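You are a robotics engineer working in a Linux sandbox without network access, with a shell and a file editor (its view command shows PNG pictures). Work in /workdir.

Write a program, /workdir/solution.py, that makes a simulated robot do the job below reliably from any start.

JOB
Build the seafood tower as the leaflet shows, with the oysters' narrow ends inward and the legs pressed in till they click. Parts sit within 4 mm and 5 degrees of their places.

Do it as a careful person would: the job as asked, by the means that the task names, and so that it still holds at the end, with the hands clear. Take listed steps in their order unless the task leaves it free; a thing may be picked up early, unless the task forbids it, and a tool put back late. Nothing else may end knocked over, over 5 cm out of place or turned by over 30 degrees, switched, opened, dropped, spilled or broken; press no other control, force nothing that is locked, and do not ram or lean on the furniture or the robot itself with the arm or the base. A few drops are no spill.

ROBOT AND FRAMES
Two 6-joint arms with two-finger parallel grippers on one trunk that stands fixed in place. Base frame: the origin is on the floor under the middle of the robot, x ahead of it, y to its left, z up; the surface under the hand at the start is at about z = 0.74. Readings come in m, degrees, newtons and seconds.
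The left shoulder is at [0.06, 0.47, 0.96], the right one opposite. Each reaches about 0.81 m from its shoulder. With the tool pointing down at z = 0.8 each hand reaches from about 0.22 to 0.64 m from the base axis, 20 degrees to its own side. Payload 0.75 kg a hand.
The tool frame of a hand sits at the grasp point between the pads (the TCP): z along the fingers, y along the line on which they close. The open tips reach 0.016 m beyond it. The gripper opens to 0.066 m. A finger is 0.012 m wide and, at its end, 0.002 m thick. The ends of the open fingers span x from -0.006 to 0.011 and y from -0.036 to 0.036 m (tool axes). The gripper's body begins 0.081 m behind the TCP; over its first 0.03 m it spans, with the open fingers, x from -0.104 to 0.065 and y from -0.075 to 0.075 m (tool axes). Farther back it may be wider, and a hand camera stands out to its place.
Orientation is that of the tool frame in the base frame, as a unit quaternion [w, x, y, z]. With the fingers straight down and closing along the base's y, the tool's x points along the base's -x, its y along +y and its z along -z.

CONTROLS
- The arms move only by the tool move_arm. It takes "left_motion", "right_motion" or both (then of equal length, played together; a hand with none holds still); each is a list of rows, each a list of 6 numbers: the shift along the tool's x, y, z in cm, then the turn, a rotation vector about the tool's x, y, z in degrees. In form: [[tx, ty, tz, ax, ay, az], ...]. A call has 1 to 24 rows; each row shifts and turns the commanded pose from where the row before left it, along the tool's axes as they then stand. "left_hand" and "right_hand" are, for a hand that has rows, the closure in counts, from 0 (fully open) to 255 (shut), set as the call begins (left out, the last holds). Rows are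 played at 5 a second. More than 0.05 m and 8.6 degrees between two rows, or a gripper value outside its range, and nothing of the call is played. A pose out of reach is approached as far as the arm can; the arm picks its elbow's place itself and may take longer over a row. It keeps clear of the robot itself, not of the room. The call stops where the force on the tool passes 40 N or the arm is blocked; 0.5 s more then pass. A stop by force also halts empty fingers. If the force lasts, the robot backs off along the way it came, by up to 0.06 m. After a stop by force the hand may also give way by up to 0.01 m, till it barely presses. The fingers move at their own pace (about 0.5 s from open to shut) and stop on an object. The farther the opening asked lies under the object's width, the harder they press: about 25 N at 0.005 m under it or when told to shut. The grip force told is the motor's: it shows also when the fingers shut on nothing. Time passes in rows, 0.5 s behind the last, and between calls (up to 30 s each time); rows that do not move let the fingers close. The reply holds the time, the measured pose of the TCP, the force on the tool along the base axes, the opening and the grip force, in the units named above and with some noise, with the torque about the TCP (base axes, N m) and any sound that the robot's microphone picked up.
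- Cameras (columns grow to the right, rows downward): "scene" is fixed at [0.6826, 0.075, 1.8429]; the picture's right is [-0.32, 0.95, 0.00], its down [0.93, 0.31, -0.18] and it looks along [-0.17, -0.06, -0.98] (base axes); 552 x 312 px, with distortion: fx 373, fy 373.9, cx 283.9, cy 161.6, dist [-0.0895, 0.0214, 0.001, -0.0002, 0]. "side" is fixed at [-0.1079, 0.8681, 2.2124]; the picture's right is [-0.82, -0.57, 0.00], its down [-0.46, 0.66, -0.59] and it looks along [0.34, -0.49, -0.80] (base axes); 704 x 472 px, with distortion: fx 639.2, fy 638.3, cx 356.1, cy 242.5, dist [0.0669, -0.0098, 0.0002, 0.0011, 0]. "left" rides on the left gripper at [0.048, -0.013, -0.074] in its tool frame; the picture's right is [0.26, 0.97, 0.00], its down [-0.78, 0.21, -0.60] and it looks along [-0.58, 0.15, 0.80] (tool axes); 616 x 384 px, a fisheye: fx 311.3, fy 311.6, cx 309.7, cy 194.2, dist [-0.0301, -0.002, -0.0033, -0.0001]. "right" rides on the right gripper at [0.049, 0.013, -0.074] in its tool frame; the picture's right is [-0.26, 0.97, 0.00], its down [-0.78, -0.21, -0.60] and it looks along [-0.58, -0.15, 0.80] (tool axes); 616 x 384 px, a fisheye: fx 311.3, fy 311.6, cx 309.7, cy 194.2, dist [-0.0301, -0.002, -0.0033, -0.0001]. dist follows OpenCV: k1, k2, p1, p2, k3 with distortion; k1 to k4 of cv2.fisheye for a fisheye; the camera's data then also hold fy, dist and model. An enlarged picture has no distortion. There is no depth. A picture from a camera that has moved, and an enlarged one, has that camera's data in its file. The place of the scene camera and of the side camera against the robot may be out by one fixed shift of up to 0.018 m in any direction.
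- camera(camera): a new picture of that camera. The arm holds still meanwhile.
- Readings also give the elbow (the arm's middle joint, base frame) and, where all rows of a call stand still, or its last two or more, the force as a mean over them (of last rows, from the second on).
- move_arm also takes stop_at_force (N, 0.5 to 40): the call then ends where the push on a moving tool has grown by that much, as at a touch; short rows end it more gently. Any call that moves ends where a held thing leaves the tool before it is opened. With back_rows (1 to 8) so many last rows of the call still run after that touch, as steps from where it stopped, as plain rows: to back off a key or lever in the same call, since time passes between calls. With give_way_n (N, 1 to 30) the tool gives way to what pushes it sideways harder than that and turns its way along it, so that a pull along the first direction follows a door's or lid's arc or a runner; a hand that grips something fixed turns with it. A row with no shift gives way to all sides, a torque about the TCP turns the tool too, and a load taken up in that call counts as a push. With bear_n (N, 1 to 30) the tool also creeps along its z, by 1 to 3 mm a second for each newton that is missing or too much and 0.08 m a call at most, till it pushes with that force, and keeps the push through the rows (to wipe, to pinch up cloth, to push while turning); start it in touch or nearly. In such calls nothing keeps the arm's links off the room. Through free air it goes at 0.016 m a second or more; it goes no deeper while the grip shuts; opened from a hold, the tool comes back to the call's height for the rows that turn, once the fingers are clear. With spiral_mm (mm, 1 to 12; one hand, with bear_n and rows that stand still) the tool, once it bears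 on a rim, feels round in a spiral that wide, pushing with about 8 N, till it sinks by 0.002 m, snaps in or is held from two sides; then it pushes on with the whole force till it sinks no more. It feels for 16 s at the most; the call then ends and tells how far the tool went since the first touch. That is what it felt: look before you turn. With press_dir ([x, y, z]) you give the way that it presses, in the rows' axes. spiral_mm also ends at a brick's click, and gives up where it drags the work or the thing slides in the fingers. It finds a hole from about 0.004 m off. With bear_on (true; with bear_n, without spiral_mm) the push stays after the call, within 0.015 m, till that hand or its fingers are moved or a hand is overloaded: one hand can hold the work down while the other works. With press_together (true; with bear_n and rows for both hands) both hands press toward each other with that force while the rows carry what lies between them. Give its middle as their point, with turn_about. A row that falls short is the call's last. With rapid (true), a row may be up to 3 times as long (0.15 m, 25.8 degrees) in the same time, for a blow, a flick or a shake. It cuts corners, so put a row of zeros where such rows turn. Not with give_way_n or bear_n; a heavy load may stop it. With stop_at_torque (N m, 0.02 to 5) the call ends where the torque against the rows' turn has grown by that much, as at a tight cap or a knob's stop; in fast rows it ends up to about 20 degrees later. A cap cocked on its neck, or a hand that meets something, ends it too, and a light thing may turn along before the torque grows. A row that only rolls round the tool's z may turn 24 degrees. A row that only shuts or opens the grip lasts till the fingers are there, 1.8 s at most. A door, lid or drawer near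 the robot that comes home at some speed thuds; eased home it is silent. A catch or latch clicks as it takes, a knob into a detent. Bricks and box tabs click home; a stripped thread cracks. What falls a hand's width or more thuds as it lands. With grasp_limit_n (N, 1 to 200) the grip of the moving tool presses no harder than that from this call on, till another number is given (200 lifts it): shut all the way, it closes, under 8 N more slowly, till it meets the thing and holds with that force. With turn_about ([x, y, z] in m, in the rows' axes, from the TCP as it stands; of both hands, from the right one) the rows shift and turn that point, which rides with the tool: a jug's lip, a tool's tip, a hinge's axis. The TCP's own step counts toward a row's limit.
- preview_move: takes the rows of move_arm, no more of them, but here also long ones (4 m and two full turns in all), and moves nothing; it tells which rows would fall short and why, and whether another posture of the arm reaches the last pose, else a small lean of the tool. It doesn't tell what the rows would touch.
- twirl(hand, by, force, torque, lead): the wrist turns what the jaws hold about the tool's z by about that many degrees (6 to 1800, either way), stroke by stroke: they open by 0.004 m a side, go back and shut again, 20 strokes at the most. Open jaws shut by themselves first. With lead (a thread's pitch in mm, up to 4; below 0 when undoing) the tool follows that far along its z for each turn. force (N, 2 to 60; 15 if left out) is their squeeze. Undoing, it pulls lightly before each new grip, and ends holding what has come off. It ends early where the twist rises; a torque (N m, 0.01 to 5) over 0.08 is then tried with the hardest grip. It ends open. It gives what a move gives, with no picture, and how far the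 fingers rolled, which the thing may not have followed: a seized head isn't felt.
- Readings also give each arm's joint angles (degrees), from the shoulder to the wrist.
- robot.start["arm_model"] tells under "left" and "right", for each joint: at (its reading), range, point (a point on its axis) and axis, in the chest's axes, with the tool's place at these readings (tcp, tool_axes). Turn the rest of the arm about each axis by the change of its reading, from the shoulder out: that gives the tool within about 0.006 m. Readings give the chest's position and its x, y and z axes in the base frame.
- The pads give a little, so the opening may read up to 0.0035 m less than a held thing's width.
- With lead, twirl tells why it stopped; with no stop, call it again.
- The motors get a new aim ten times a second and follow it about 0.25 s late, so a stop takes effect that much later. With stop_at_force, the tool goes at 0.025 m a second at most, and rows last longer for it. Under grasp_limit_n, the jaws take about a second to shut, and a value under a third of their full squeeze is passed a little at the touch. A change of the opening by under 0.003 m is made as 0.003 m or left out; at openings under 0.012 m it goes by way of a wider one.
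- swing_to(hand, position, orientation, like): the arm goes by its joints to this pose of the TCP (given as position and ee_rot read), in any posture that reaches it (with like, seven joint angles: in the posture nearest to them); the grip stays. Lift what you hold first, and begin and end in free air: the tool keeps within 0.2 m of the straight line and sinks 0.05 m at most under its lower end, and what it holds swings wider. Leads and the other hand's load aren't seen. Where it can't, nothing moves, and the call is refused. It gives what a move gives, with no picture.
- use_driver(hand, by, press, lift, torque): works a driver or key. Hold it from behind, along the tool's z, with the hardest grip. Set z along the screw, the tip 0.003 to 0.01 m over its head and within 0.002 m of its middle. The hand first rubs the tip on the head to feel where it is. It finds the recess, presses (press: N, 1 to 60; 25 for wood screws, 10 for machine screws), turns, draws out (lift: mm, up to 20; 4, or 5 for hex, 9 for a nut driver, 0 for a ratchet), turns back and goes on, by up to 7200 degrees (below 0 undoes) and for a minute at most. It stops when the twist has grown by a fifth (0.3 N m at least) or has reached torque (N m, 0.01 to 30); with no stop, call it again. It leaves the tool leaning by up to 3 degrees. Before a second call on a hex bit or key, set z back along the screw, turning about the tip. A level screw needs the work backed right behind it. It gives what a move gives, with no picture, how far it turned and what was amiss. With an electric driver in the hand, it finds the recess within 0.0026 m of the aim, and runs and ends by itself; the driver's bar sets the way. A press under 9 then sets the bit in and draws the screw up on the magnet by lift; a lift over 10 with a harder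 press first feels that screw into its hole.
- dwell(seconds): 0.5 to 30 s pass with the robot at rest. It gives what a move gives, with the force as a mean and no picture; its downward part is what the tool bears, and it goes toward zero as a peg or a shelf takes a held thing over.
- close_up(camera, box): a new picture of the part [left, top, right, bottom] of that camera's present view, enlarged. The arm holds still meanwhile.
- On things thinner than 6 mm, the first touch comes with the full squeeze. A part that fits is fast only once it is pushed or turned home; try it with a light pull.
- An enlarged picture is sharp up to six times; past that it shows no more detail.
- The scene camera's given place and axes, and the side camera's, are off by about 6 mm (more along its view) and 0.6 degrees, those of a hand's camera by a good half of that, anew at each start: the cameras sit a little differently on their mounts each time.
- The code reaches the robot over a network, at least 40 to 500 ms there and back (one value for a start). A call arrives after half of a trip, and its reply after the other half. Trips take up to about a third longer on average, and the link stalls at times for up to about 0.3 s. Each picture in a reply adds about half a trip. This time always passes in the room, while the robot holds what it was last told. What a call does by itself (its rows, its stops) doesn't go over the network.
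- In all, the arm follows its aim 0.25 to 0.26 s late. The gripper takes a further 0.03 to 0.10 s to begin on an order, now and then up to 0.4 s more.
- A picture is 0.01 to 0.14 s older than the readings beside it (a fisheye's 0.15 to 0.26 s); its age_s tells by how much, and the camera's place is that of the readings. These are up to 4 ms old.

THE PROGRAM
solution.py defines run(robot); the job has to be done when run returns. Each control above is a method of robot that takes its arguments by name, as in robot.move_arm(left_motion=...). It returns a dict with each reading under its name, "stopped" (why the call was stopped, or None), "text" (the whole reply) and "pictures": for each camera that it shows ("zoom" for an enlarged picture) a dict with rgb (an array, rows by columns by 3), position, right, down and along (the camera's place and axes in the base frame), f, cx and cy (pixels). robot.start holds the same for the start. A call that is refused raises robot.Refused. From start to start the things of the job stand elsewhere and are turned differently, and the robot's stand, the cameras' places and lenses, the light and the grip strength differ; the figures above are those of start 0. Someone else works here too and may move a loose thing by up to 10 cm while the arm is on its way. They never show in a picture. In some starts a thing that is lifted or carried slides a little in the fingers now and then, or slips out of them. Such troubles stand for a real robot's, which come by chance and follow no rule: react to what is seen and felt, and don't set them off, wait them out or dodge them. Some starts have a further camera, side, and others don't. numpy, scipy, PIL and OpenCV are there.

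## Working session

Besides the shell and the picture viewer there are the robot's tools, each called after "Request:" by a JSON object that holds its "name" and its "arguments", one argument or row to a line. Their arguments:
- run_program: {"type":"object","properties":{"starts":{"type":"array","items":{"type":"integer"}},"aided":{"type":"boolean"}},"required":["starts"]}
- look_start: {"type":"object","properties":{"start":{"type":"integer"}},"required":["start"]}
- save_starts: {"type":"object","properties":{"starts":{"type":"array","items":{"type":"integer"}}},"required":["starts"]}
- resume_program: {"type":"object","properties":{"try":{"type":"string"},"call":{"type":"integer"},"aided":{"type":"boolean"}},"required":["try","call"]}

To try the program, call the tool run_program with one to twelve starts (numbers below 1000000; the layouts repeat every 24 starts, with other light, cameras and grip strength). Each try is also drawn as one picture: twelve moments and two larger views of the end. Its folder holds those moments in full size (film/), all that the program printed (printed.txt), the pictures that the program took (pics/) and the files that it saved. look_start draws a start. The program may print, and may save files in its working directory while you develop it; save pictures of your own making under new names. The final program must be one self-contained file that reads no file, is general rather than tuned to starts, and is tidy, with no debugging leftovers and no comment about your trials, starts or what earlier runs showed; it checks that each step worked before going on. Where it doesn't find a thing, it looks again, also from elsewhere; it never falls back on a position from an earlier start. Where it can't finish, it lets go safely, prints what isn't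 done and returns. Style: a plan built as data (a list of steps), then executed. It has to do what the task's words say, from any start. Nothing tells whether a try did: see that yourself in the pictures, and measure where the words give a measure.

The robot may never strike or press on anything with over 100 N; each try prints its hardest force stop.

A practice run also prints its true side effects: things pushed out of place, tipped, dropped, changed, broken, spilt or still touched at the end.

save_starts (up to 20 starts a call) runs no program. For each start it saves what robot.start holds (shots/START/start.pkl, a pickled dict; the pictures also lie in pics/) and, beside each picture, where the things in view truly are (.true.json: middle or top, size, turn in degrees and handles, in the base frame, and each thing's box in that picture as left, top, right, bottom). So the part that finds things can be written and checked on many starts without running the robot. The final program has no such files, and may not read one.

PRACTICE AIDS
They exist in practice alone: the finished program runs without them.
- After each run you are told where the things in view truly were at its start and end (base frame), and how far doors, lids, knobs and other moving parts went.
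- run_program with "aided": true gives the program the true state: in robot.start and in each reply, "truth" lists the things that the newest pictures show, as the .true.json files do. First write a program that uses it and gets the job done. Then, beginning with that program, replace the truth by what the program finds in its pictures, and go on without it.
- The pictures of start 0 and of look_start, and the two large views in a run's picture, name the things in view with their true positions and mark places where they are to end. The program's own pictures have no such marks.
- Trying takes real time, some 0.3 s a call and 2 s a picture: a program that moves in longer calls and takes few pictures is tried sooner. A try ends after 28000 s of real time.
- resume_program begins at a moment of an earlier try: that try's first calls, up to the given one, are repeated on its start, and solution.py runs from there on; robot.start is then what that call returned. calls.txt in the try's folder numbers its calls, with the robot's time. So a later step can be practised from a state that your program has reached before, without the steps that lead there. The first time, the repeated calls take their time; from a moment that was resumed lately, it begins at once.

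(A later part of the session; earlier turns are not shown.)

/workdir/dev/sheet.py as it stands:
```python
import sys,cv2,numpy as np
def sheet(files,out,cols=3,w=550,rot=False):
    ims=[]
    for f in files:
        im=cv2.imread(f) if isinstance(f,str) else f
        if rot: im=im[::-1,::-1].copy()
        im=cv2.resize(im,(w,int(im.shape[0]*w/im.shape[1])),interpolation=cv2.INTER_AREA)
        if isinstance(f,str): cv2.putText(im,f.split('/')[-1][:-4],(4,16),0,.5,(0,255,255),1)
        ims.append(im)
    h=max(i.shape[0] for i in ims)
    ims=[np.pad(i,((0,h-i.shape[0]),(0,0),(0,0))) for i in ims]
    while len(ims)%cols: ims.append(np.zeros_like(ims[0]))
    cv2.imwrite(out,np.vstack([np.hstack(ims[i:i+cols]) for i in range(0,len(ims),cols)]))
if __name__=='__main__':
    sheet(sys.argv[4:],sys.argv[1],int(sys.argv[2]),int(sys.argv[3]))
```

```bash
cd /workdir/dev; cat src/p5_room.py; cat src/rec.py src/x_a.py src/x_leg2.py src/x_leg3.py
```

```text
# ---------------------------------------------------------------- planning

TABLE = 0.74
CELL = 2 * MM
MAP_CORNER, MAP_SHAPE = np.array([-0.1, -0.95]), (950, 600)


def box_surface(low, high, spacing=14):
    lines = [np.linspace(a, b, int((b - a) / spacing) + 2) for a, b in zip(low, high)]
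    points = np.stack(np.meshgrid(*lines), -1).reshape(-1, 3)
    return points[((points == low) | (points == high)).any(1)] * MM


# The rail, the large camera, the wrist and the small camera, each with some room to spare.
HAND_BODY = np.vstack([box_surface((-25, -79, -108), (26, 79, -72), 17), box_surface((-112, -29, -143), (-56, 29, -90), 19),
                       box_surface((-38, -38, -235), (38, 38, -112), 20)]
                      + [unit(box_surface((-1, -1, -1), (1, 1, 1), 2)) * 0.016 + (0.051, y, -0.08) for y in (-0.013, 0.013)])
FINGER_SURFACE = np.array([(FINGER[a] * (1 - s) + FINGER[b] * s) * (1 - t) + (FINGER[a + 4] * (1 - s) + FINGER[b + 4] * s) * t
                           for a, b in ((0, 1), (2, 3)) for s in np.linspace(0, 1, 4)
                           for t in (0, 0.07, 0.15, 0.25, 0.37, 0.5, 0.65, 0.82, 1)]) - 1 * MM * UP


@cache
def hand_points(gap):
    return np.vstack([HAND_BODY, *fingers(gap, FINGER_SURFACE)])


def cells_of(points):
    return np.clip(((points[..., :2] - MAP_CORNER) / CELL).round().astype(np.int32), 0, np.array(MAP_SHAPE[::-1]) - 1)


def disc(radius):
    return cv2.getStructuringElement(cv2.MORPH_ELLIPSE, (2 * round(radius / CELL) + 1,) * 2)


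class Room:
    """How high things stand on the table: as they are, and with room to spare round them."""

    def __init__(self, groups):
        self.tight = np.full(MAP_SHAPE, TABLE, np.float32)
        for bodies in groups:
            heights = np.zeros(MAP_SHAPE, np.float32)
            for body in bodies:
                cv2.fillConvexPoly(heights, cv2.convexHull(cells_of(body)), body[:, 2].max())
            self.tight = np.maximum(self.tight, heights)
        self.roomy = cv2.dilate(self.tight, disc(4 * MM))
        self.wide = cv2.dilate(self.tight, disc(12 * MM))

    def clearances(self, tools, points):
        """For each pose, how far its points stay above things: as these are, with some room and with much."""
        tools = np.asarray(tools, np.float32)
        x, y, z = np.moveaxis(tools[..., :3, :] @ np.c_[points, np.ones(len(points))].T.astype(np.float32), -2, 0)
        column, row = (((v - np.float32(corner - CELL / 2)) / np.float32(CELL)).astype(np.int32) for v, corner in zip((x, y), MAP_CORNER))
        cells = row * MAP_SHAPE[1] + column
        return [(z - heights.take(cells, mode="clip")).min(-1) for heights in (self.tight, self.roomy, self.wide)]


PITCHES = np.r_[np.arange(0, 30, 5), np.arange(30, 46, 2.5)]
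PITCHES = np.r_[PITCHES, -PITCHES[1:]]


def grasps_of(kind):
    """Tool poses in the frame of a part, how awkward each is, and the width that each closes on."""
    grasps, costs, widths = [], [], []
    for twist, grip, width, cost in kind.holds:
        for pitch in PITCHES:
            for roll in (0, -5, 5, -10, 10, -15, 15) if kind.period == 2 * np.pi and not cost else (0,):
                rotation = downward(twist * DEG, pitch * DEG, roll * DEG)
                steep = max(abs(pitch) - 25, 0) * MM * (kind is OYSTER)
                rise = (abs(np.sin(roll * DEG)) * width / 3 + 0.016 * (np.cos(pitch * DEG) - 1)
                        + 0.006 * abs(np.sin(pitch * DEG)) + 0.3 * steep)
                inward = -0.6 * steep * unit(rotation[:, 2] * [1, 1, 0])
                grasps.append(pose(grip + rise * UP + inward - 3 * MM * rotation[:, 0], rotation))
                costs.append(cost + 0.02 * pitch ** 2 + 0.3 * abs(pitch) + 0.25 * roll ** 2 + 1.5 * abs(roll))
                widths.append(width)
    return np.array(grasps), np.array(costs), np.array(widths)


def awkwardness(arm, room, tools, gap):
    """What it costs to have the hand at these poses: infinite where it can't be."""
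    costs = np.full(len(tools), np.inf)
    joints = arm.joints(tools)
    spare = np.minimum(joints - JOINT_LOW, JOINT_HIGH - joints) / DEG
    able = np.flatnonzero(spare.min(1) > 1.5)
    tight, roomy, wide = room.clearances(tools[able], hand_points(gap))
    costs[able] = np.maximum(12 - spare[able].min(1), 0) + np.where(tight < 0, np.inf, 25 * (roomy < 0) + 6 * (wide < 0))
    return costs


PICK_PLAY, RELEASE_PLAY = 15 * MM, 7 * MM
HOP_COST = 70


def plan_hop(arms, room, kind, start, goals, rests):
    """The arm and grasp that begin a part's cheapest way from start to one of the goals. Where no one grasp
    serves at both ends, the way leads over resting places. Also gives the poses at which the part may be
    put down (the goals first), and the cost of going on from each."""
    grasps, strain, widths = grasps_of(kind)

    def costs_at(frames, play):
        costs = np.zeros((len(frames), len(arms), len(grasps))) + strain / 2
        for i, frame in enumerate(frames):
            for j, arm in enumerate(arms):
                for width in set(widths):
                    some = widths == width
                    costs[i, j, some] += awkwardness(arm, room, frame @ grasps[some], min(width + play, OPENING))
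        return costs.reshape(len(frames), -1)

    taking = costs_at([start], PICK_PLAY)[0]
    ending = onward = costs_at(goals, RELEASE_PLAY).min(0)
    if (taking + ending).min() < HOP_COST:
        rests, further = [start], [10 * HOP_COST]
    else:
        resting = costs_at(rests, PICK_PLAY)
        for _ in range(2):
            further = HOP_COST + (resting + onward).min(1)
            onward = np.minimum(ending, (resting + further[:, None]).min(0))
    choice = (taking + onward).argmin()
    if np.isinf(taking[choice] + onward[choice]):
        raise Trouble(f"there is no way to move the {kind.name}")
    note("plan", kind.name, arms[choice // len(grasps)].hand, strain[choice % len(grasps)], taking[choice], onward[choice])  # dev
    hand, choice = divmod(choice, len(grasps))
    return arms[hand], grasps[choice], widths[choice], np.array(goals + rests), np.r_[np.zeros(len(goals)), further]


import pickle, traceback, time, base64, zlib
np.set_printoptions(suppress=True, precision=2, linewidth=200)
LOG = []
NOTES = []
def fmt(a):
    return ' '.join(f'{x:.2f}' if isinstance(x, (float, np.floating)) else str(x) for x in a)
def note(*a):
    NOTES.append(f'{CUR.calls if CUR else 0} {fmt(a)}')
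def note_fit(view, hidden, kind, guess, slack, reach, fit, score=None):
    if CUR is None: return
    LOG.append(('fit', dict(n=getattr(view, 'number', None), frame=view.frame, hidden=hidden, kind=kind.name, guess=guess, slack=slack, reach=reach, out=fit.frame, share=fit.share, matched=fit.matched, score=score, clear=zlib.compress(view.clear.astype(np.uint8).tobytes(), 1)), None))
    if slack is not FOUND: note('  fit', kind.name, f'{fit.share:.2f}', fit.matched, (inverse(guess) @ fit.frame)[:3, 3] / MM, turn_of((inverse(guess) @ fit.frame)[:3, :3]) / DEG)
CUR = None
class Rec:
    def __init__(s, r):
        global CUR
        CUR = s; s.r = r; s.start = r.start; s.calls = 0; s.pictures = 0; s.Refused = r.Refused
        LOG.append(('start', {}, s.strip(r.start)))
    def strip(s, o):
        o = dict(o); o['pictures'] = {c: {k: v for k, v in p.items() if k != 'rgb'} for c, p in o.get('pictures', {}).items()}; return o
    def __getattr__(s, n):
        f = getattr(s.r, n)
        def g(**k):
            s.calls += 1; s.pictures += n in ("camera", "close_up")
            o = f(**k); LOG.append((n, k, s.strip(o)))
            extra = [l for l in o['text'].split('\n') if not (l.startswith(('t:', 'left_', 'right_', 'chest', 'taken', 'truth')) or 'joints allow' in l)]
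            if extra and n != 'preview_move': note('  >>', ' | '.join(extra)[:300])
            return o
        return g
def dump(job, name):
    r = job.robot; job.robot = None
    for a in job.arms: a.robot = None
    kinds = {id(k): n for n, k in globals().items() if isinstance(k, Kind)}
    idx = lambda c: None if c is None else ('arm', job.arms.index(c)) if c in job.arms else ('thing', job.things.index(c))
    st = dict(arms=[dict(a.__dict__) for a in job.arms], bare=np.packbits(job.bare), things=[(kinds[id(t.kind)], t.local, idx(t.carrier), None if t.step is None else [i for i, s in enumerate(job.plan) if s is t.step][0]) for t in job.things], call=r.calls)
    LOG.append(('state', name, st)); note('STATE', name); job.robot = r
    for a in job.arms: a.robot = r
def restore(robot, st):
    job = Job.__new__(Job); job.robot, job.plan, job.surveyed = robot, PLAN, True
    job.arms = [Arm.__new__(Arm) for _ in st['arms']]
    for a, d in zip(job.arms, st['arms']): a.__dict__.update(d); a.robot = robot
    job.bare = np.unpackbits(st['bare'])[:MAP_SHAPE[0] * MAP_SHAPE[1]].reshape(MAP_SHAPE).astype(bool)
    job.things = [Thing(globals()[k], l) for k, l, c, s in st['things']]
    for t, (k, l, c, s) in zip(job.things, st['things']):
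        t.carrier = None if c is None else job.arms[c[1]] if c[0] == 'arm' else job.things[c[1]]
        t.step = None if s is None else PLAN[s]
    job.platter = job.things[0]
    if robot: robot.calls = st['call']; LOG.append(('resume', st['call'], None))
    return job
def run(robot):
    robot = Rec(robot); t0 = time.time(); c0 = time.process_time()
    try: main(robot)
    except Exception: print(traceback.format_exc()[-900:])
    finally:
        note('END real', time.time() - t0, 'cpu', time.process_time() - c0)
        pickle.dump(LOG, open('log.pkl', 'wb')); open('notes.txt', 'w').write('\n'.join(NOTES) + '\n')

def main(robot):
    job = Job(robot, PLAN)
    job.get_ready()
    for t in job.things: note('thing', t.kind.name, t.frame[:3, 3] * 1000, yaw_of(t.frame) / DEG)
    dump(job, 'ready')
    for i, step in enumerate(PLAN[:10]):
        job.carry_out(step); dump(job, i)

def zoom(robot, arm, point, half):
    v = arm.look(); u = v.project(point); h = half * v.focal[0] / np.linalg.norm(v.frame[:3, 3] - point)
    robot.close_up(camera=arm.hand, box=[int(max(u[0] - h, 0)), int(max(u[1] - h, 0)), int(min(u[0] + h, 615)), int(min(u[1] + h, 383))])
    LOG.append(('state', 'zoom', dict(frame=v.frame, point=point, tool=arm.frame)))
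def insert(robot, job, arm, leg, socket, force):
    tool = shifted(arm.frame, socket[:3, 3] - leg.frame[:3, 3])
    arm.go(raised(tool, .004)); note('miss', arm.settle(raised(tool, .004)) / MM)
    down = (arm.reading[:3, :3].T @ -UP).tolist()
    t0 = robot.dwell(seconds=.5)['t']
    o = robot.move_arm(right_motion=[[0] * 6] * 2, bear_n=force, spiral_mm=6, press_dir=down); arm.hear(o)
    note('pressed', o['t'] - t0, (leg.frame - socket)[:3, 3] / MM, arm.force, o['stopped'], [k for k in o if not k.startswith(('left', 'right'))])
    return tool
def main(robot):
    job = restore(robot, STATE); right, left = job.arms
    for a in job.arms: a.hear(robot.dwell(seconds=0.5))
    leg = [t for t in job.things if t.carrier is right][0]
    socket = job.platter.frame @ flat(0, 0, 0, -120 * DEG) @ flat(.103, 0, .04)
    insert(robot, job, right, leg, socket, 20)
    for f in (25, 30):
        o = robot.move_arm(right_motion=[[0] * 6] * 10, bear_n=f); right.hear(o); note('pressed', f, (leg.frame - socket)[:3, 3] / MM, right.force)
    right.grip(.03); note('open', (leg.frame - socket)[:3, 3] / MM); leg.put(raised(socket, -.02), job.platter); leg.step = PLAN[12]
    right.go(raised(right.frame, .06)); note('up', (right.frame - socket)[:3, 3] / MM)
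    job.look_at(right, socket[:3, 3] + .06 * UP, .2, 0, 40, 0); zoom(robot, right, socket[:3, 3], .025); zoom(robot, right, socket[:3, 3] + .11 * UP, .025)
    job.look_at(right, socket[:3, 3] + .107 * UP, .14, 0); zoom(robot, right, socket[:3, 3] + .107 * UP, .02)
    for k, yaw, heading, pitch in ((0, 0, 160, -35), (1, 120, 0, 25)):
        leg = min([t for t in job.of_kind(LEG) if not t.step], key=lambda t: t.frame[0, 3])
        socket = job.platter.frame @ flat(0, 0, 0, yaw * DEG) @ flat(.103, 0, .04)
        v = job.look_at(right, leg.frame[:3, 3] + .127 * UP, .14, 0)
        fit = Fit([v], [Ring('brass', oval(0, 0, 127, 7, count=32), (-9, .2))], flat(*leg.frame[:2, 3], .744), (6, 6, 1, .01, .01, .01), 6 * MM)
        note_fit(v, [], LEG, leg.frame, LYING, 6 * MM, fit); leg.put(levelled(fit.frame), None)
        tool = pose(leg.frame[:3, 3] + .105 * UP, downward(bearing('right', leg.frame[:3, 3]) + heading * DEG, pitch * DEG)); tool = shifted(tool, -3 * MM * tool[:3, 0])
        right.grip(.034); job.travel(right, raised(tool, .06))
        right.go(tool); note('miss', right.settle(tool) / MM); right.grip(0, 200); note('gap', right.gap / MM, (right.frame - tool)[:3, 3] / MM)
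        leg.put(leg.frame, right); right.go(raised(tool, .012), raised(tool, .035), step=.012); right.look()
        target = pose(socket[:3, 3], rot_z(bearing('right', socket[:3, 3]) - bearing('right', leg.frame[:3, 3])) @ leg.frame[:3, :3])
        job.cross(right, raised(target @ inverse(leg.local), .02), leg); right.look(); dump(job, f'over{k}')
        insert(robot, job, right, leg, socket, 25)
        right.grip(.03); note('open', (leg.frame - socket)[:3, 3] / MM); leg.put(raised(socket, -.02), job.platter); leg.step = PLAN[10 + k]
        right.go(raised(right.frame, .06)); right.look()
    dump(job, 'legs')

def main(robot):
    job = restore(robot, STATE); right, left = job.arms
    for a in job.arms: a.hear(robot.dwell(seconds=0.5))
    leg = [t for t in job.things if t.carrier is right][0]; arm = right
    socket = job.platter.frame @ flat(0, 0, 0, 120 * DEG) @ flat(.103, 0, .04)
    job.measure(arm.look(), job.platter, STANDING)
    tool = shifted(arm.frame, socket[:3, 3] - leg.frame[:3, 3])
    arm.go(raised(tool, .003)); note('miss', arm.settle(raised(tool, .003)) / MM)
    robot.close_up(camera='right', box=[240, 0, 360, 75])
    for i in range(18):
        o = robot.move_arm(right_motion=[np.r_[arm.frame[:3, :3].T @ [0, 0, -.25], 0, 0, 0].tolist(), [0] * 6, [0] * 6]); arm.hear(o)
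        note('step', 3 - 2.5 * (i + 1), (leg.frame - socket)[:3, 3] / MM, turn_of(leg.frame[:3, :3] @ tool[:3, :3].T @ np.eye(3) @ inverse(leg.local)[:3, :3].T.T if False else arm.frame[:3, :3] @ tool[:3, :3].T) / DEG, arm.force)
        if i in (3, 8, 13): robot.close_up(camera='right', box=[240, 0, 360, 75])
        if arm.force[2] > 30 or 'click' in o['text']: break
    robot.close_up(camera='right', box=[240, 0, 360, 75]); arm.look()
```

```bash
cd /workdir/dev; cat src/p6_job.py
```

```text
# ---------------------------------------------------------------- the job

class Thing:
    """A part, with its pose on whatever carries it: another part, a hand, or (None) the table."""

    def __init__(self, kind, frame, carrier=None):
        self.kind, self.step = kind, None
        self.put(frame, carrier)

    def put(self, frame, carrier):
        self.carrier, self.local = carrier, inverse(carrier.frame) @ frame if carrier else frame

    @property
    def frame(self):
        return self.carrier.frame @ self.local if self.carrier else self.local

    def bodies(self):
        return [carry(self.frame, body) for body in self.kind.solids]


# Likely errors of a pose: mm along and degrees about its axes.
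ROUGH = (20, 20, 20, 5, 5, 5)
FOUND = (6, 6, 2.5, 1.5, 1.5, 10)
LYING = (6, 6, 2.5, 1, 1, 10)
STANDING = (3, 3, 2, 0.5, 0.5, 1)
HELD = (5, 2, 3, 3, 5, 5)
BED_HEIGHT = {PLATTER: 20 * MM, DISH: 10.5 * MM}
BED_RADIUS = {PLATTER: 141 * MM, DISH: 84 * MM}
TALLEST = 0.15
# Points to look at, ahead of the platter and to the hand's side, and the spin of the hand for each.
SWEEP = [(-0.06, 0.32, 0), (0.1, 0.32, 0), (0, 0.42, 70), (0.2, 0.3, -45), (-0.1, 0.24, -60), (0.1, 0.24, -90),
         (0.18, 0.42, 20), (-0.1, 0.42, 30), (0, 0.05, 0), (0, 0.3, 120), (0.05, 0.55, 0)]
STAND_FRONT, STAND_TOP = 0.197, 0.785


class Job:
    def __init__(self, robot, plan):
        self.robot, self.plan = robot, plan
        self.arms = [Arm(robot, hand) for hand in ("right", "left")]
        self.things, self.platter, self.surveyed = [], None, False
        self.bare = np.zeros(MAP_SHAPE, bool)

    # ------------------------------------------------------------ what stands where

    def of_kind(self, kind):
        return [thing for thing in self.things if thing.kind is kind]

    def lacking(self):
        return [kind for kind in (DISH, LEG, POT, OYSTER, LEMON, PRAWN, MUSSEL)
                if len(self.of_kind(kind)) < sum(step.kind is kind for step in self.plan)]

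    def room(self, without=None):
        """The room, between the robot's stand and the leaning leaflet. Till the survey ends, all may be tall."""
        x, y = self.platter.frame[:2, 3]
        groups = [thing.bodies() for thing in self.things if thing is not without and thing.carrier not in self.arms]
        slab = np.array([(0, -1, 0), (2, -1, 0), (2, 0, 0), (0, 0, 0)])
        groups.append([slab + [x + 0.23 + 0.018 * i, y + 0.2, TABLE + 0.05 * (i + 1)] for i in range(6)])
        over_stand = pose((0.25, 0, 0.78), downward(0))
        front = STAND_FRONT + max(0.25 - forward(arm.hand, arm.joints(over_stand))[0, 3] for arm in self.arms)
        groups.append([slab * [-1, 2, 1] + [front, 1, STAND_TOP]])
        if not self.surveyed:
            groups.append([slab * 3 + [-1, 1, TABLE + TALLEST]])
        return Room(groups)

    def floors(self):
        """What a part may lie on, the highest first, with the height of each."""
        dishes = sorted(self.of_kind(DISH) + [self.platter], key=lambda dish: -dish.frame[2, 3])
        return ([(dish, dish.frame[2, 3] + BED_HEIGHT[dish.kind]) for dish in dishes if dish.carrier not in self.arms]
                + [(None, TABLE + 2 * MM)])

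    def floor_under(self, frame):
        return next(floor for floor, height in self.floors() if floor is None or (
            apart(floor.frame, frame) < BED_RADIUS[floor.kind] and frame[2, 3] > height - 12 * MM))

    # ------------------------------------------------------------ looking

    def measure(self, view, thing, slack, reach=6 * MM, guess=None, hidden=()):
        """Fits a thing to a view, leaving out what may stand in front of it."""
        guess = thing.frame if guess is None else guess
        level = guess[2, 3] + thing.kind.face[0].points[0, 2] + 10 * MM
        hidden = [*hidden] + [body for other in self.things if other is not thing
                              for body in other.bodies() if body[:, 2].max() > level + 2 * MM]
        fit = Fit([view.without(hidden)], thing.kind.outline, guess, slack, reach)
        note_fit(view, hidden, thing.kind, guess, slack, reach, fit)  # dev
        return fit

    def find_platter(self, views):
        """The platter's pose in the view that shows it best, or None."""
        fits = [Fit([view], PLATTER.outline, guess, ROUGH, 12 * MM) for view in views
                for _, guess in search(view, PLATTER.face, np.array([0.45, 0, TABLE]), 0.45,
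                                       np.arange(-60, 60, 4) * DEG, PLATTER.grain, 2)]
        best = max(fits, key=lambda fit: fit.matched * fit.share)
        return best.frame if best.good(0.4, 80) else None

    def spot(self, view, kind, centre, half):
        """Notes the loose things of a kind that show round centre, the clearest first."""
        view = view.without([body for thing in self.things if thing.kind is not kind or thing.step
                             for body in thing.bodies() if np.ptp(body[:, 0]) < 0.1])
        candidates = []
        for floor, height in self.floors()[0 if self.surveyed and kind is not DISH else -1:]:
            middle = np.array([*(centre if floor is None else floor.frame[:3, 3])[:2], height])
            if np.abs(middle - centre)[:2].max() > half + 0.1:
                continue
            yaws = np.arange(-kind.period / 2, kind.period / 2, 6 * DEG) if kind.period else [0.0]
            for score, guess in search(view, kind.face, middle, half if floor is None else 0.15, yaws, kind.grain, 14):
                if score > 0.25 and (kind is DISH or self.floor_under(raised(guess, 0.02 * (floor is None))) is floor):
                    fit = Fit([view], kind.outline, guess, FOUND, 2.5 * kind.grain + 2 * MM)
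                    candidates.append((fit.matched * fit.share, flat(*fit.frame[:2, 3], height, yaw_of(fit.frame)), floor))
        seen = []
        for _, frame, floor in sorted(candidates, key=lambda candidate: -candidate[0]):
            known = [thing for thing in self.of_kind(kind) if apart(thing.frame, frame) < 25 * MM]
            thing = known[0] if known else Thing(kind, frame, floor)
            if thing.step or thing in seen:
                continue
            fit = self.measure(view, thing, FOUND, 3 * MM, frame, [body for other in seen for body in other.bodies()])
            steep = unit(view.frame[:3, 3] - frame[:3, 3])[2] > 0.72
            if steep and fit.shown > 0.75 and fit.good(kind.sure - 0.15 * bool(floor)):
                thing.put(levelled(fit.frame), floor)
                seen.append(thing)
                self.things += [thing] * (not known)

    def note_bare_table(self, view):
        """Marks where the table round the platter shows its own colour."""
        image, clear, points = view.on_plane(self.platter.frame[:3, 3], 0.32, CELL)
        blue = clear & is_colour(image, "counter")
        if blue.sum() > 500:
            red, yellow = tint(image)
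            blue &= np.hypot(red - np.median(red[blue]), yellow - np.median(yellow[blue])) < 0.15
            cells = cells_of(points[blue])
            self.bare[cells[:, 1], cells[:, 0]] = True

    def look_at(self, arm, point, distance, spin=0, lean=0, tip=20):
        """Looks at a point from the free pose that comes nearest to the given spin and lean of the hand.
        The hand is tipped so that the camera looks more nearly straight down."""
        aim = unit(np.array([-0.4, 0.1 * SIDE[arm.hand], 0.9]))
        heading, room = bearing(arm.hand, point), self.room()
        options = [(s, t) for s in range(-165, 166, 15) for t in range(-30, 51, 5)]
        options.sort(key=lambda option: abs(option[0] - spin) + 2.5 * abs(option[1] - lean))
        for extra in (0, 0.05, 0.1, 0.2):
            for s, t in options:
                rotation = downward(heading, t * DEG) @ rot_z(s * DEG) @ rot_y(tip * DEG)
                tool = pose(point - rotation @ (aim * (distance + extra) + arm.mount[:3, 3]), rotation)
                if arm.reaches(tool) and room.clearances(tool, hand_points(OPENING))[2] > 15 * MM:
                    self.travel(arm, tool)
                    return arm.look()
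        raise Trouble("no place to look from")

    def calibrate(self, arm):
        """Learns an arm's errors from pictures of the platter out of different postures."""
        centre = self.platter.frame[:3, 3]
        toward = (SHOULDER[arm.hand] - centre) * [1, 1, 0]
        point = centre + unit(toward) * max(np.linalg.norm(toward) - 0.58, 0.02)
        views, sightings = [], []
        for spin, lean, distance in [(0, 0, 0.32), (-80, 0, 0.26), (-15, 30, 0.3), (80, 0, 0.26), (20, -20, 0.26),
                                     (-45, 10, 0.3), (45, 10, 0.3), (0, 10, 0.36)]:
            view = self.look_at(arm, point, distance, spin, lean, tip=0)
            fit = Fit([view], PLATTER.outline, self.platter.frame, ROUGH, 10 * MM)
            if not fit.good(0.7, 100):
                guess = self.find_platter([view])
                if guess is None or abs(wrap(yaw_of(guess) - yaw_of(self.platter.frame), PLATTER.period)) > 15 * DEG:
                    continue
                guess = guess @ flat(0, 0, 0, PLATTER.period * round(wrap(yaw_of(self.platter.frame) - yaw_of(guess)) / PLATTER.period))
                fit = Fit([view], PLATTER.outline, guess, ROUGH, 4 * MM)
            note_fit(view, [], PLATTER, self.platter.frame, ROUGH, 10 * MM, fit)  # dev
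            if fit.good(0.55, 100):
                views.append(view)
                sightings.append((arm.reading, inverse(view.frame) @ fit.frame))
                self.note_bare_table(view.seen_at(self.platter.frame @ inverse(sightings[-1][1])))
                arm.calibrate(sightings, self.platter.frame)
                if len(views) >= 5 and arm.find_fingers(views):
                    arm.mount = arm.calibrate(sightings, self.platter.frame)
                    return
        raise Trouble(f"the {arm.hand} hand's camera does not show the platter well")

    def survey(self, arms, kinds):
        """Looks over the table till all parts of these kinds are found."""
        for (x, y, spin), arm in [(stop, arm) for first in range(0, len(SWEEP), 2) for arm in arms for stop in SWEEP[first:first + 2]]:
            if True:
                wanted = [kind for kind in self.lacking() if kind in kinds]
                if not wanted:
                    return
                point = self.platter.frame[:3, 3] + [x, y * SIDE[arm.hand], 0]
                view = self.look_at(arm, point, 0.33, spin * SIDE[arm.hand])
                for kind in wanted:
                    self.spot(view, kind, point, 0.25)
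                note("survey", arm.hand, x, y, [kind.name for kind in self.lacking()])  # dev

    def get_ready(self):
        pictures = self.robot.start["pictures"]
        frame = self.find_platter([View(picture, white_balance(picture["rgb"])) for picture in pictures.values()])
        if frame is None:
            raise Trouble("the platter is not to be seen")
        self.platter = Thing(PLATTER, flat(*frame[:2, 3], TABLE, yaw_of(frame)))
        self.things.append(self.platter)
        for arm in self.arms:
            self.calibrate(arm)
        self.survey(self.arms[::-1], self.lacking())
        self.surveyed = True

    # ------------------------------------------------------------ moving

    def travel(self, arm, tool, load=None):
        """Takes a hand up, across and down to a pose, as low as is safe. The other hand gets out of the way."""
        for other in self.arms:
            if other is not arm and not other.parked:
                self.park(other)
        self.cross(arm, tool, load)

    def park(self, arm):
        self.cross(arm, pose((0.33, 0.44 * SIDE[arm.hand], 0.99), downward(0)))
        arm.parked = True

    def cross(self, arm, tool, load=None):
        room, start = self.room(load), arm.frame
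        points = hand_points(arm.gap)
        if load:
            points = np.vstack([points] + [carry(load.local, body) for body in load.kind.solids])
        for height in np.arange(min(start[2, 3], tool[2, 3]), 1.15, 0.015):
            over = [arm.within_reach(raised(end, max(height - end[2, 3], 0))) for end in (start, tool)]
            across = np.array([over[0]] + arm.route(*over, start=over[0], step=0.015))
            if arm.reaches(across[1:]).all() and room.clearances(across, points)[2].min() > 8 * MM:
                corners = [over[0]] * bool(height > start[2, 3]) + [over[1]] * bool(height > tool[2, 3])
                arm.go(*corners, tool)
                return
        raise Trouble(f"no free way for the {arm.hand} hand")

    def rests(self, room, thing):
        """Free places where a thing can wait for another grasp: those that suit both arms best."""
        centre, spots = self.platter.frame[:3, 3], []
        footprint = np.vstack([oval(0, 0, 0, (thing.kind.radius / MM + 3) * share, count=24) for share in (0.2, 0.6, 1)])
        bare = cv2.morphologyEx(self.bare.astype(np.uint8), cv2.MORPH_CLOSE, disc(4 * MM))
        for x in np.arange(-0.24, 0.24, 0.01):
            for y in np.arange(-0.24, 0.3, 0.01):
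                on_platter = np.hypot(x, y) < BED_RADIUS[PLATTER]
                spot = centre + [x, y, BED_HEIGHT[PLATTER] * on_platter]
                columns, rows = cells_of(footprint + spot).T
                if room.tight[rows, columns].max() < spot[2] + MM and (on_platter or bare[rows, columns].all()):
                    spots.append(spot)
        spots.sort(key=lambda spot: max(np.linalg.norm(spot - shoulder) for shoulder in SHOULDER.values()))
        chosen = [thing.frame[:3, 3]]
        for spot in spots:
            if len(chosen) < 7 and all(np.linalg.norm(spot - other) > 0.025 for other in chosen):
                chosen.append(spot)
        return [pose(spot, rot_z(yaw)) for spot in chosen for yaw in (ROUND if thing.kind.period else ROUND[::4])]

    # ------------------------------------------------------------ skills

    def recheck(self, arm, view, thing):
        """Finds a thing anew in a view from near by. One that is not there is forgotten."""
        fit = self.measure(view, thing, LYING, 8 * MM)
        if fit.good(0.55):
            thing.put(fit.frame, thing.carrier)
            return
        self.lose(arm, thing, view)

    def lose(self, arm, thing, view=None):
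        """Forgets a thing and looks for it round the place where it was."""
        point = thing.frame[:3, 3] * [1, 1, 0] + TABLE * UP
        self.things.remove(thing)
        if view:
            self.spot(view, thing.kind, point, 0.15)
        for spin in (0, 75, -75):
            if thing.kind in self.lacking():
                self.spot(self.look_at(arm, point, 0.27, spin), thing.kind, point, 0.2)
        raise Trouble(f"the {thing.kind.name} was not where it had been")

    def pick(self, arm, thing, grasp, width):
        kind, opening = thing.kind, min(width + PICK_PLAY, OPENING)
        tool = levelled(thing.frame) @ grasp
        self.travel(arm, arm.within_reach(shifted(tool, -0.055 * tool[:3, 2])))
        arm.grip(opening)
        expected = thing.frame
        self.recheck(arm, arm.look(), thing)
        if apart(thing.frame, expected) > 12 * MM or abs(wrap(yaw_of(thing.frame) - yaw_of(expected))) > 8 * DEG:
            raise Trouble(f"the {kind.name} has moved")
        tool = levelled(thing.frame) @ grasp
        near = shifted(tool, -0.024 * tool[:3, 2])
        arm.go(arm.within_reach(near))
        arm.settle(arm.within_reach(near), within=2 * MM, tries=2)
        arm.go(tool)
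        miss = arm.settle(tool, within=1.3 * MM, tries=3)
        note("pick", kind.name, miss / MM)  # dev
        if miss > 5 * MM:
            self.back_off(arm)
            raise Trouble(f"the fingers did not get round the {kind.name}")
        arm.grip(0, kind.force)
        note("gap", arm.gap / MM)  # dev
        if not 0.4 * width < arm.gap < opening + 15 * MM:
            arm.grip(opening)
            self.back_off(arm)
            raise Trouble(f"the fingers missed the {kind.name}")
        thing.put(thing.frame, arm)
        arm.go(arm.within_reach(raised(arm.frame, 0.025)), step=0.015)
        self.feel(arm.look(), thing)

    def feel(self, view, thing):
        """Learns how a thing sits in the hand."""
        fit = self.measure(view, thing, HELD)
        if not fit.good(0.4, 15):
            raise Trouble(f"the {thing.kind.name} does not show in the hand")
        note("held", (inverse(thing.frame) @ fit.frame)[:3, 3] / MM, turn_of((inverse(thing.frame) @ fit.frame)[:3, :3]) / DEG)  # dev
        thing.put(fit.frame, thing.carrier)

    def sight(self, view, base):
        """Where the platter or the dish is for the hand that took this view."""
        fit = self.measure(view, base, STANDING, 5 * MM)
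        if not fit.good(0.4, 30):
            raise Trouble(f"the {base.kind.name} does not show where it should")
        return fit.frame

    def back_off(self, arm):
        tool = arm.frame
        arm.go(arm.within_reach(shifted(tool, -0.03 * tool[:3, 2])), arm.within_reach(shifted(tool, -0.055 * tool[:3, 2])))

    def set_down(self, arm, thing, target):
        base = self.floor_under(target)
        self.travel(arm, arm.within_reach(raised(target @ inverse(thing.local), 0.022)), thing)
        view = arm.look()
        self.feel(view, thing)
        if base:
            target = self.sight(view, base) @ inverse(base.frame) @ target
        tool = target @ inverse(thing.local)
        arm.go(raised(tool, 3 * MM))
        miss = arm.settle(raised(tool, 3 * MM))
        arm.go(raised(tool, -0.5 * MM))
        note("place", miss / MM, (arm.frame - tool)[:3, 3] / MM)  # dev
        thing.put(levelled(thing.frame), base)
        arm.grip(arm.gap + RELEASE_PLAY + 2 * MM)
        self.back_off(arm)

    def misplacement(self, arm, thing, base, place):
        """How far a thing is from its place, in mm and degrees, by a new look."""
        view = arm.look()
        seen = self.sight(view, base)
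        self.recheck(arm, view, thing)
        thing.put(base.frame @ inverse(seen) @ thing.frame, base)
        error = inverse(place) @ thing.local
        turn = abs(wrap(yaw_of(error), thing.kind.period)) if thing.kind.period else 0
        note("result", error[:3, 3] / MM, turn_of(error[:3, :3]) / DEG)  # dev
        return np.linalg.norm(error[:2, 3]) / MM, turn / DEG

    def choose(self, step):
        """A thing for this step: one that is already on the way, else the nearest."""
        if not any(thing.step is None for thing in self.of_kind(step.kind)):
            self.survey(self.arms, [step.kind])
        free = [thing for thing in self.of_kind(step.kind) if thing.step is None]
        if not free:
            raise Trouble(f"no {step.kind.name} is to be found")
        return min(free, key=lambda thing: apart(thing.frame, self.platter.frame))

    def attempt(self, step, tolerance):
        """Takes a thing one hop toward its place. Tells whether it then sits there."""
        thing, base = self.choose(step), self.of_kind(step.base)[0]
        room = self.room(thing)
        goals = [base.frame @ step.place @ flat(0, 0, 0, turn) for turn in thing.kind.turns]
        arm, grasp, width, stops, onward = plan_hop(self.arms, room, thing.kind, levelled(thing.frame), goals, self.rests(room, thing))
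        self.pick(arm, thing, grasp, width)
        costs = onward + awkwardness(arm, room, stops @ inverse(thing.local), arm.gap + RELEASE_PLAY)
        choice = costs.argmin()
        note("hop", arm.hand, choice < len(goals), costs[choice], stops[choice][:3, 3])  # dev
        self.set_down(arm, thing, stops[choice])
        if choice >= len(goals):
            return False
        distance, turn = self.misplacement(arm, thing, base, step.place)
        if distance < 4 * tolerance and turn < 5 * tolerance:
            thing.step = step
        return thing.step is step

    def carry_out(self, step):
        for tries in range(10):
            try:
                if self.attempt(step, min(0.65 + 0.05 * tries, 0.9)):
                    return True
            except Trouble as trouble:
                print(f"{step.kind.name}: {trouble}")
                self.recover()
        return False

    def recover(self):
        for thing in list(self.things):
            if thing.carrier in self.arms:
                raise RuntimeError("held")


# ---------------------------------------------------------------- the plan

Step = namedtuple("Step", "kind base place", defaults=[None])


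def ring_of(kind, base, x, y, z, yaws):
    return [Step(kind, base, flat(0, 0, 0, yaw * DEG) @ flat(x * MM, y * MM, z * MM)) for yaw in yaws]


PLAN = (ring_of(POT, PLATTER, 0, 0, 20, [0])
        + ring_of(OYSTER, PLATTER, 95, 0, 20, [330, 270, 30, 210, 90, 150])
        + ring_of(LEMON, PLATTER, 112, 0, 20, [60, 300, 180])
        + ring_of(LEG, PLATTER, 103, 0, 20, [0, 120, 240])
        + ring_of(DISH, PLATTER, 0, 0, 130, [0])
        + ring_of(PRAWN, DISH, 53.2, 1.5, 10.5, [0, 240, 120])
        + ring_of(MUSSEL, DISH, 51, 0, 10.5, [300, 60, 180]))
```

View /workdir/start0/pics/000_side.png

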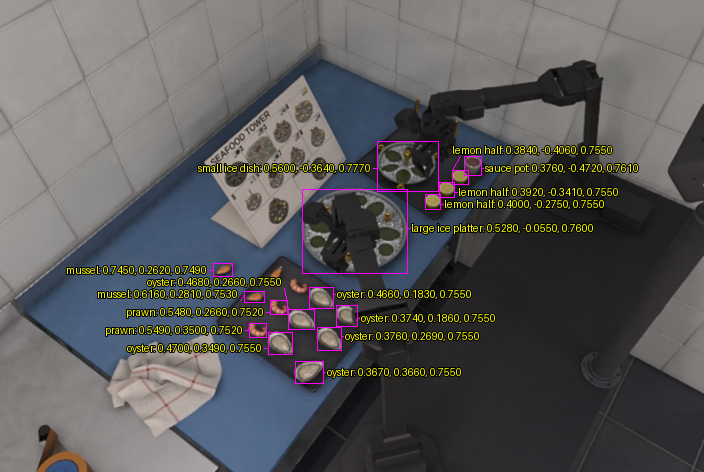

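```bash
cd /workdir; ls runs; cat runs/015_start9/notes.txt | cut -c1-260; cat dev/mk.py dev/m_stiff.py dev/nv.py dev/plot.py
```

```text
003_start0
004_start0
005_start0
006_start4
006_start8
006_start9
007_start9
008_start9
009_start9
010_start9
011_start0
011_start1
011_start13
011_start16
011_start20
011_start21
011_start22
011_start9
012_start0
012_start9
013_start9
014_start9
015_start9
165   fit platter 0.86 132 [-0.    0.64  0.51] [-0.12  0.15 -0.  ]
169 miss 0.46
170   >> 4.30 times; it has an f, cx and cy of its own
171 step 0.50 [0.46 1.58 3.53] [ 0.42 -0.26 -0.24] [ 3.   4.2 -1.9]
172 step -2.00 [1.11 2.63 3.84] [ 0.62 -0.43 -0.09] [ 2.5  3.1 -0.4]
173 step -4.50 [1.27 3.44 3.54] [ 0.79 -0.45 -0.18] [2.3 3.7 0.7]
174 step -7.00 [1.9  4.32 3.35] [ 1.01 -0.61 -0.13] [ 1.5  3.  -0.2]
175   >> 4.30 times; it has an f, cx and cy of its own
176 step -9.50 [1.9  4.69 2.46] [ 1.17 -0.65 -0.13] [1.7 1.9 0.3]
177 step -12.00 [2.25 5.74 1.98] [ 1.48 -0.75 -0.06] [0.5 1.9 0. ]
178 step -14.50 [2.06 5.64 0.58] [ 1.48 -0.76 -0.07] [1.3 2.2 0.8]
179 step -17.00 [ 2.32  5.83 -0.62] [ 1.6  -0.95 -0.1 ] [0.6 1.9 2.7]
180 step -19.50 [ 3.35  6.81 -0.51] [ 1.82 -1.1  -0.04] [1.4 1.1 3.8]
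181   >> 4.30 times; it has an f, cx and cy of its own
182 step -22.00 [ 4.15  8.49 -0.38] [ 2.26 -1.36 -0.15] [1.1 0.8 5. ]
183 step -24.50 [ 4.83  9.39 -0.28] [ 2.32 -1.45 -0.16] [-0.9 -0.6  6.4]
184 step -27.00 [ 5.58 10.64 -0.44] [ 2.64 -1.56 -0.09] [-0.3  0.8  6.6]
185 step -29.50 [ 6.85 12.52 -0.7 ] [ 2.97 -1.9  -0.05] [-0.1  1.8  8.7]
186 step -32.00 [ 7.51 14.1  -0.56] [ 3.3  -1.97 -0.13] [ 1.   1.5 10.4]
187   >> 4.30 times; it has an f, cx and cy of its own
188 step -34.50 [ 8.54 15.15 -0.5 ] [ 3.68 -2.17 -0.08] [ 0.3  1.9 10.6]
189 step -37.00 [ 9.09 16.21 -0.45] [ 4.   -2.27 -0.01] [ 1.1  2.7 11.8]
190 step -39.50 [ 9.61 17.24 -0.84] [ 4.13 -2.45 -0.13] [ 2.2  2.7 13.7]
191 step -42.00 [10.63 18.89 -0.77] [ 4.51 -2.65 -0.07] [ 0.9  2.1 13.7]
192   >> 4.30 times; it has an f, cx and cy of its own
193 END real 48.01 cpu 0.29
"""helpers for model building"""
import sys; sys.path.insert(0,'/workdir/dev')
import pickle, numpy as np
exec(''.join(open(f'/workdir/dev/src/{f}.py').read() for f in ('p1_core','p2_fit','p3_models','p4_arm','p5_room','p6_job','rec')))
np.set_printoptions(suppress=True, precision=2, linewidth=170)
from sheet import sheet
def rd(o,h):
    w,x,y,z=o[h+'_ee_rot']; return pose(o[h+'_position'],Rotation.from_quat([x,y,z,w]).as_matrix())
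def mount(h):
    s=SIDE[h]; R=np.array([[0.2572*s,0.9664,0],[-0.7755,0.2064*s,-0.5967],[-0.5767,0.1535*s,0.8024]]).T
    u,_,vt=np.linalg.svd(R); return pose([0.0485,-0.0130*s,-0.0737],u@vt)
def truecam(h,frame,x):
    T=frame@inverse(mount(h)); T=shifted(forward(h,joints_for(h,T)+x[:6]),x[6:9]); return T@pose(x[9:12])@mount(h),T
def calib(s,h):
    rows=[r for r in pickle.load(open('/workdir/dev/cal0.pkl','rb'))[s] if r['h']==h]
    def f(x):
        o=[]
        for r in rows:
            C,_=truecam(h,pose(r['pc'],r['Rcam']),x); D=inverse(pose(r['pt'],r['Rt']))@C
            o.append(np.r_[(carry(D,[0,0,.14])-[0,0,.14])*1000,turn_of(D[:3,:3])/DEG*3])
        return np.r_[np.ravel(o),x[:6]*10,x[6:]*30]
    return least_squares(f,np.zeros(12)).x
def draw(view,outline,frame,reach=1.5*MM,k=1):
    im=cv2.resize(np.clip(view.image,0,255).astype(np.uint8)[:,:,::-1],None,fx=k,fy=k,interpolation=cv2.INTER_CUBIC).copy(); eye=(inverse(frame)@view.frame)[:3,3]
    for pc in outline:
        for u in view.project(carry(frame,pc.seen_from(eye)[0])): cv2.circle(im,tuple(np.clip(np.round(((u+.5)*k-.5)*8),-1e5,1e5).astype(int)),10,(255,0,255),-1,cv2.LINE_AA,3)
    for u in find_edges(view,outline,frame,reach)[1]: cv2.circle(im,tuple(np.round(((u+.5)*k-.5)*8).astype(int)),6,(0,255,0),-1,cv2.LINE_AA,3)
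    return im
def objviews(name):
    L=pickle.load(open('/workdir/runs/009_start9/log.pkl','rb')); out=[]; X={}
    for i,(n,k,o) in enumerate(L):
        if n=='obj' and o[0]==name:
            h=o[1]; X.setdefault(h,None); X[h]=calib(9,h) if X[h] is None else X[h]
            v=View(L[i-1][2]['pictures']['zoom'],np.array([1.02,.99,1.0])); v.frame,v.tool=truecam(h,v.frame,X[h]); out.append(v)
    return out
def refine(views,frames,make,p0,sig,reaches=(3,2,1.2,1,.8,.6),vs=(.4,.4,.4,.1,.1,.1),extra=None):
    """fit model parameters p (mm) and small per-view pose changes"""
    p=np.array(p0,float); n=len(p); d=np.zeros((len(views),6)); sig=np.broadcast_to(sig,n); sc=np.array([MM]*3+[DEG]*3)
    F=lambda i,d:frames[i]@pose(d[i,:3]*MM,spin(d[i,3:]*DEG))
    for reach in reaches:
        obs=[]
        for i,v in enumerate(views):
            eye=(inverse(F(i,d))@v.frame)[:3,3]
            for j,pc in enumerate(make(p)):
                full=pc.points if not isinstance(pc,Tube) else pc.seen_from(eye)[0]
                if not len(pc.seen_from(eye)[0]): continue
                P,uv,nn,s,_=find_edges(v,[pc],F(i,d),reach*MM)
                if len(P): obs.append((i,j,eye,np.linalg.norm(P[:,None]-full[None],axis=2).argmin(1),uv,nn,s,len(full)))
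        def f(x):
            m=make(x[:n]); dd=x[n:].reshape(-1,6); o=[]
            for i,j,eye,idx,uv,nn,s,cnt in obs:
                full=m[j].points if not isinstance(m[j],Tube) else m[j].seen_from(eye)[0]
                if len(full)!=cnt: o.append(np.zeros(len(idx))); continue
                r=((views[i].project(carry(F(i,dd),full[idx]))-uv)*nn).sum(1)/s/MM/(reach*.25)
                o.append(np.sign(r)*np.sqrt(np.log1p(r*r)))
            return np.concatenate(o+[(x[:n]-p0)/sig,(dd/vs).ravel()]+([extra(x[:n])] if extra else []))
        r=least_squares(f,np.r_[p,d.ravel()],max_nfev=5,diff_step=None); p=r.x[:n]; d=r.x[n:].reshape(-1,6)
    print('points',sum(len(o[3]) for o in obs),'rms',np.sqrt(np.mean(r.fun**2))*reach*.25)
    return p,[F(i,d) for i in range(len(views))]
def ortho(v,frame,half,step=0.15*MM,grid=10):
    line=np.arange(-int(half/step),int(half/step)+1)*step
    x,y=np.meshgrid(line,-line)
    im=sample(np.ascontiguousarray(np.clip(v.image,0,255).astype(np.uint8)[:,:,::-1]),v.project(carry(frame,np.stack([x,y,0*x],-1)))).copy()
    n=int(half/step)
    if grid:
      for g in range(-int(half/MM/grid),int(half/MM/grid)+1):
        for h in range(-int(half/MM/grid),int(half/MM/grid)+1):
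            cv2.circle(im,(n+round(g*grid*MM/step),n-round(h*grid*MM/step)),3 if g==h==0 else 1,(255,0,0),-1)
    return im
def star(radii,z,a=1,b=1,x=0,y=0):
    t=np.arange(len(radii))*2*np.pi/len(radii)
    d=unit(np.c_[a*np.cos(t),b*np.sin(t)])
    return np.c_[x+radii*d[:,0],y+radii*d[:,1],z+0*t]*MM
import glob
KIND={k.name:k for k in (PLATTER,DISH,LEG,POT,LEMON,OYSTER,MUSSEL,PRAWN)}
class Run:
    def __init__(s,name):
        s.dir=(glob.glob(f'/workdir/runs/{name}')+glob.glob(f'/workdir/runs/{name}*'))[0]; s.log=pickle.load(open(s.dir+'/log.pkl','rb'))
        files=sorted(glob.glob(s.dir+'/pics/*.png'),key=lambda f:int(f.split('/')[-1].split('_')[0])); n=sum(n in('camera','close_up') for n,k,o in s.log)
        files=files[len(files)-n:]; s.pic={}; s.fits=[]; s.calls={}; c=0
        st=[o for n,k,o in s.log if n=='state' and 'arms' in o]; s.bal={a['hand']:a['balance'] for a in st[0]['arms']} if st else {h:np.ones(3) for h in HANDS}
        for n,k,o in s.log:
            if n=='resume': c=k
            elif n=='fit': k['call']=c; k['pic']=max(s.pic); s.fits.append(k)
            elif n not in('state','start'):
                c+=1; s.calls[c]=(n,k,o)
                if n in('camera','close_up'): s.pic[c]=(files[len(s.pic)],k['camera'],list(o['pictures'].values())[0])
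    def raw(s,c): return cv2.imread(s.pic[c][0])
    def view(s,f):
        c=f['pic']; file,h,p=s.pic[c]; v=View(dict(p,rgb=s.raw(c)[:,:,::-1]),s.bal.get(h,np.ones(3))); v.frame=f['frame']
        v.clear=np.frombuffer(zlib.decompress(f['clear']),np.uint8).reshape(v.clear.shape).astype(np.float32); return v
    def refit(s,f): return Fit([s.view(f).without(f['hidden'])],KIND[f['kind']].outline,f['guess'],f['slack'],f['reach'])
    def show(s,f,k=2,crop=None,frame=None):
        v=s.view(f).without(f['hidden']); F=f['out'] if frame is None else frame; im=draw(v,KIND[f['kind']].outline,F,k=k)
        m=cv2.resize(v.clear,None,fx=k,fy=k,interpolation=cv2.INTER_NEAREST).astype(np.uint8); cs,_=cv2.findContours(m,cv2.RETR_LIST,cv2.CHAIN_APPROX_SIMPLE); cv2.drawContours(im,cs,-1,(0,0,255),1)
        if crop:
            u=(v.project(carry(F,KIND[f['kind']].face[0].points).mean(0))*k).astype(int); im=np.pad(im,((crop,crop),(crop,crop),(0,0))); u=np.clip(u,0,[616*k,384*k]); im=im[u[1]:u[1]+2*crop,u[0]:u[0]+2*crop].copy()
        cv2.putText(im,f"{f['pic']} {f['kind'][:5]} {f['share']:.2f} {f['matched']}",(4,14),0,.5,(0,255,255),1); return im
from mk import *
def jac(h,q):
    T=forward(h,q); J=np.zeros((6,6))
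    for i in range(6):
        T2=forward(h,q+1e-6*np.eye(6)[i]); J[:3,i]=(T2[:3,3]-T[:3,3])/1e-6; J[3:,i]=turn_of(T2[:3,:3]@T[:3,:3].T)/1e-6
    return J
def track(r,h,x0,lo=0):
    st=[o for n,k,o in r.log if n=='start'][0]; cmd=rd(st,h)@pose(x0[:3],spin(x0[3:])); out=[]
    for c,(n,k,o) in r.calls.items():
        if n=='move_arm' and h+'_motion' in k:
            if 'out of reach' in o['text'] or o['stopped']: break
            for row in k[h+'_motion']: cmd=cmd@pose(np.array(row[:3])/100,spin(np.array(row[3:])*DEG))
            q=joints_for(h,rd(o,h)); out.append((c,q,joints_for(h,cmd),np.r_[o[h+'_force'],o[h+'_moment']],k))
    return out
if __name__=='__main__':
  for name,h in (('012_start9','left'),('012_start9','right'),('012_start0','right'),('012_start0','left')):
    r=Run(name); D=track(r,h,np.zeros(6)); TAU=np.array([jac(h,q).T@w for c,q,qc,w,k in D])
    def f(x):
        D=track(r,h,x[:6]); d=np.array([qc-q for c,q,qc,w,k in D])/DEG
        return ((d+TAU*x[6:12]-x[12:18])/[.1,.1,.1,.2,.2,.3]).ravel()
    s=least_squares(f,np.r_[np.zeros(6),np.ones(6),np.zeros(6)],x_scale=np.r_[[.001]*6,[1]*12],loss='soft_l1',max_nfev=6)
    D=track(r,h,s.x[:6]); d=np.array([qc-q for c,q,qc,w,k in D])/DEG
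    print(name,h,len(D),'x0',s.x[:3]*1000,s.x[3:6]/DEG,'\n deg/Nm',s.x[6:12],'const',s.x[12:],'res',np.std(s.fun.reshape(-1,6),0)*[.1,.1,.1,.2,.2,.3]); print(' lag pct',np.percentile(-d,[3,15,50,85,97],axis=0).T.round(2).tolist())
    pickle.dump((D,TAU),open(f'/tmp/tr_{name}_{h}.pkl','wb'))
  r=Run('015_start9'); D=track(r,'right',np.zeros(6))[-18:]; TAU=np.array([jac('right',q).T@w for c,q,qc,w,k in D]); d=np.array([qc-q for c,q,qc,w,k in D])/DEG
  print(np.c_[d,TAU][::2]); print([np.polyfit(TAU[:,i],d[:,i],1)[0] for i in range(6)])
import sys,re
# compact notes: one line per hop
f=f'/workdir/runs/{sys.argv[1]}/notes.txt'; lo=int(sys.argv[2]) if len(sys.argv)>2 else 0; hi=int(sys.argv[3]) if len(sys.argv)>3 else 1e9
r1=lambda s:re.sub(r'\s+',' ',re.sub(r'-?\d+\.\d*',lambda m:f'{float(m.group()):.1f}'.replace('-0.0','0').replace('.0',''),s)).replace('[ ','[').replace(' ]',']')
out=''
for l in open(f):
    m=re.match(r'(\d+) +(\S+) ?(.*)',l.strip())
    if not m: continue
    c,k,rest=int(m.group(1)),m.group(2),m.group(3)
    if c<lo or c>hi or k in('calibration','thing','fingers','survey','STATE'): continue
    if k=='fit':
        q=re.match(r'(\D+) (\d\.\d+) (\d+)',rest)
        if out and (int(q.group(3))>0): out+=f' {q.group(1)[:2]}{float(q.group(2))*100:.0f}' if len(out)<330 else ''
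    elif k=='plan': print(out) if out else 0; out=f'{c} '+r1(rest).replace('left','L').replace('right','R')
    elif k=='hop': out+=' >'+('goal' if 'True' in rest else 'REST')+r1(rest.split()[2])
    else: out+=f' {k[0].upper() if k in ("pick","gap","held") else k}'+r1(rest)
print(out)
import numpy as np,cv2
def panel(x,ys,title='',w=600,h=250,cols=None,line=False):
    im=np.full((h,w,3),255,np.uint8); x=np.asarray(x,float); ys=[np.asarray(y,float) for y in ys]; lo=min(y.min() for y in ys); hi=max(y.max() for y in ys)
    X=lambda v:int(40+(v-x.min())/(np.ptp(x)+1e-9)*(w-50)); Y=lambda v:int(h-15-(v-lo)/(hi-lo+1e-9)*(h-35))
    for t in np.linspace(lo,hi,5): cv2.line(im,(40,Y(t)),(w,Y(t)),(225,)*3); cv2.putText(im,f'{t:.2f}',(0,Y(t)),0,.35,(0,0,0))
    for t in np.linspace(x.min(),x.max(),6): cv2.putText(im,f'{t:.2f}',(X(t)-15,h-3),0,.35,(0,0,0))
    for j,y in enumerate(ys):
        for i in range(len(x)):
            c=cols[i] if cols is not None else [(255,0,0),(0,0,255),(0,160,0)][j]
            cv2.circle(im,(X(x[i]),Y(y[i])),2,c,-1)
            if line and i: cv2.line(im,(X(x[i-1]),Y(y[i-1])),(X(x[i]),Y(y[i])),c)
    cv2.putText(im,title,(50,12),0,.45,(0,0,0)); return im
def grid(ims,n,path='/workdir/viz/a.png'):
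    ims=list(ims); ims+=[ims[0]*0]*(-len(ims)%n); cv2.imwrite(path,np.vstack([np.hstack(ims[i:i+n]) for i in range(0,len(ims),n)]))
```

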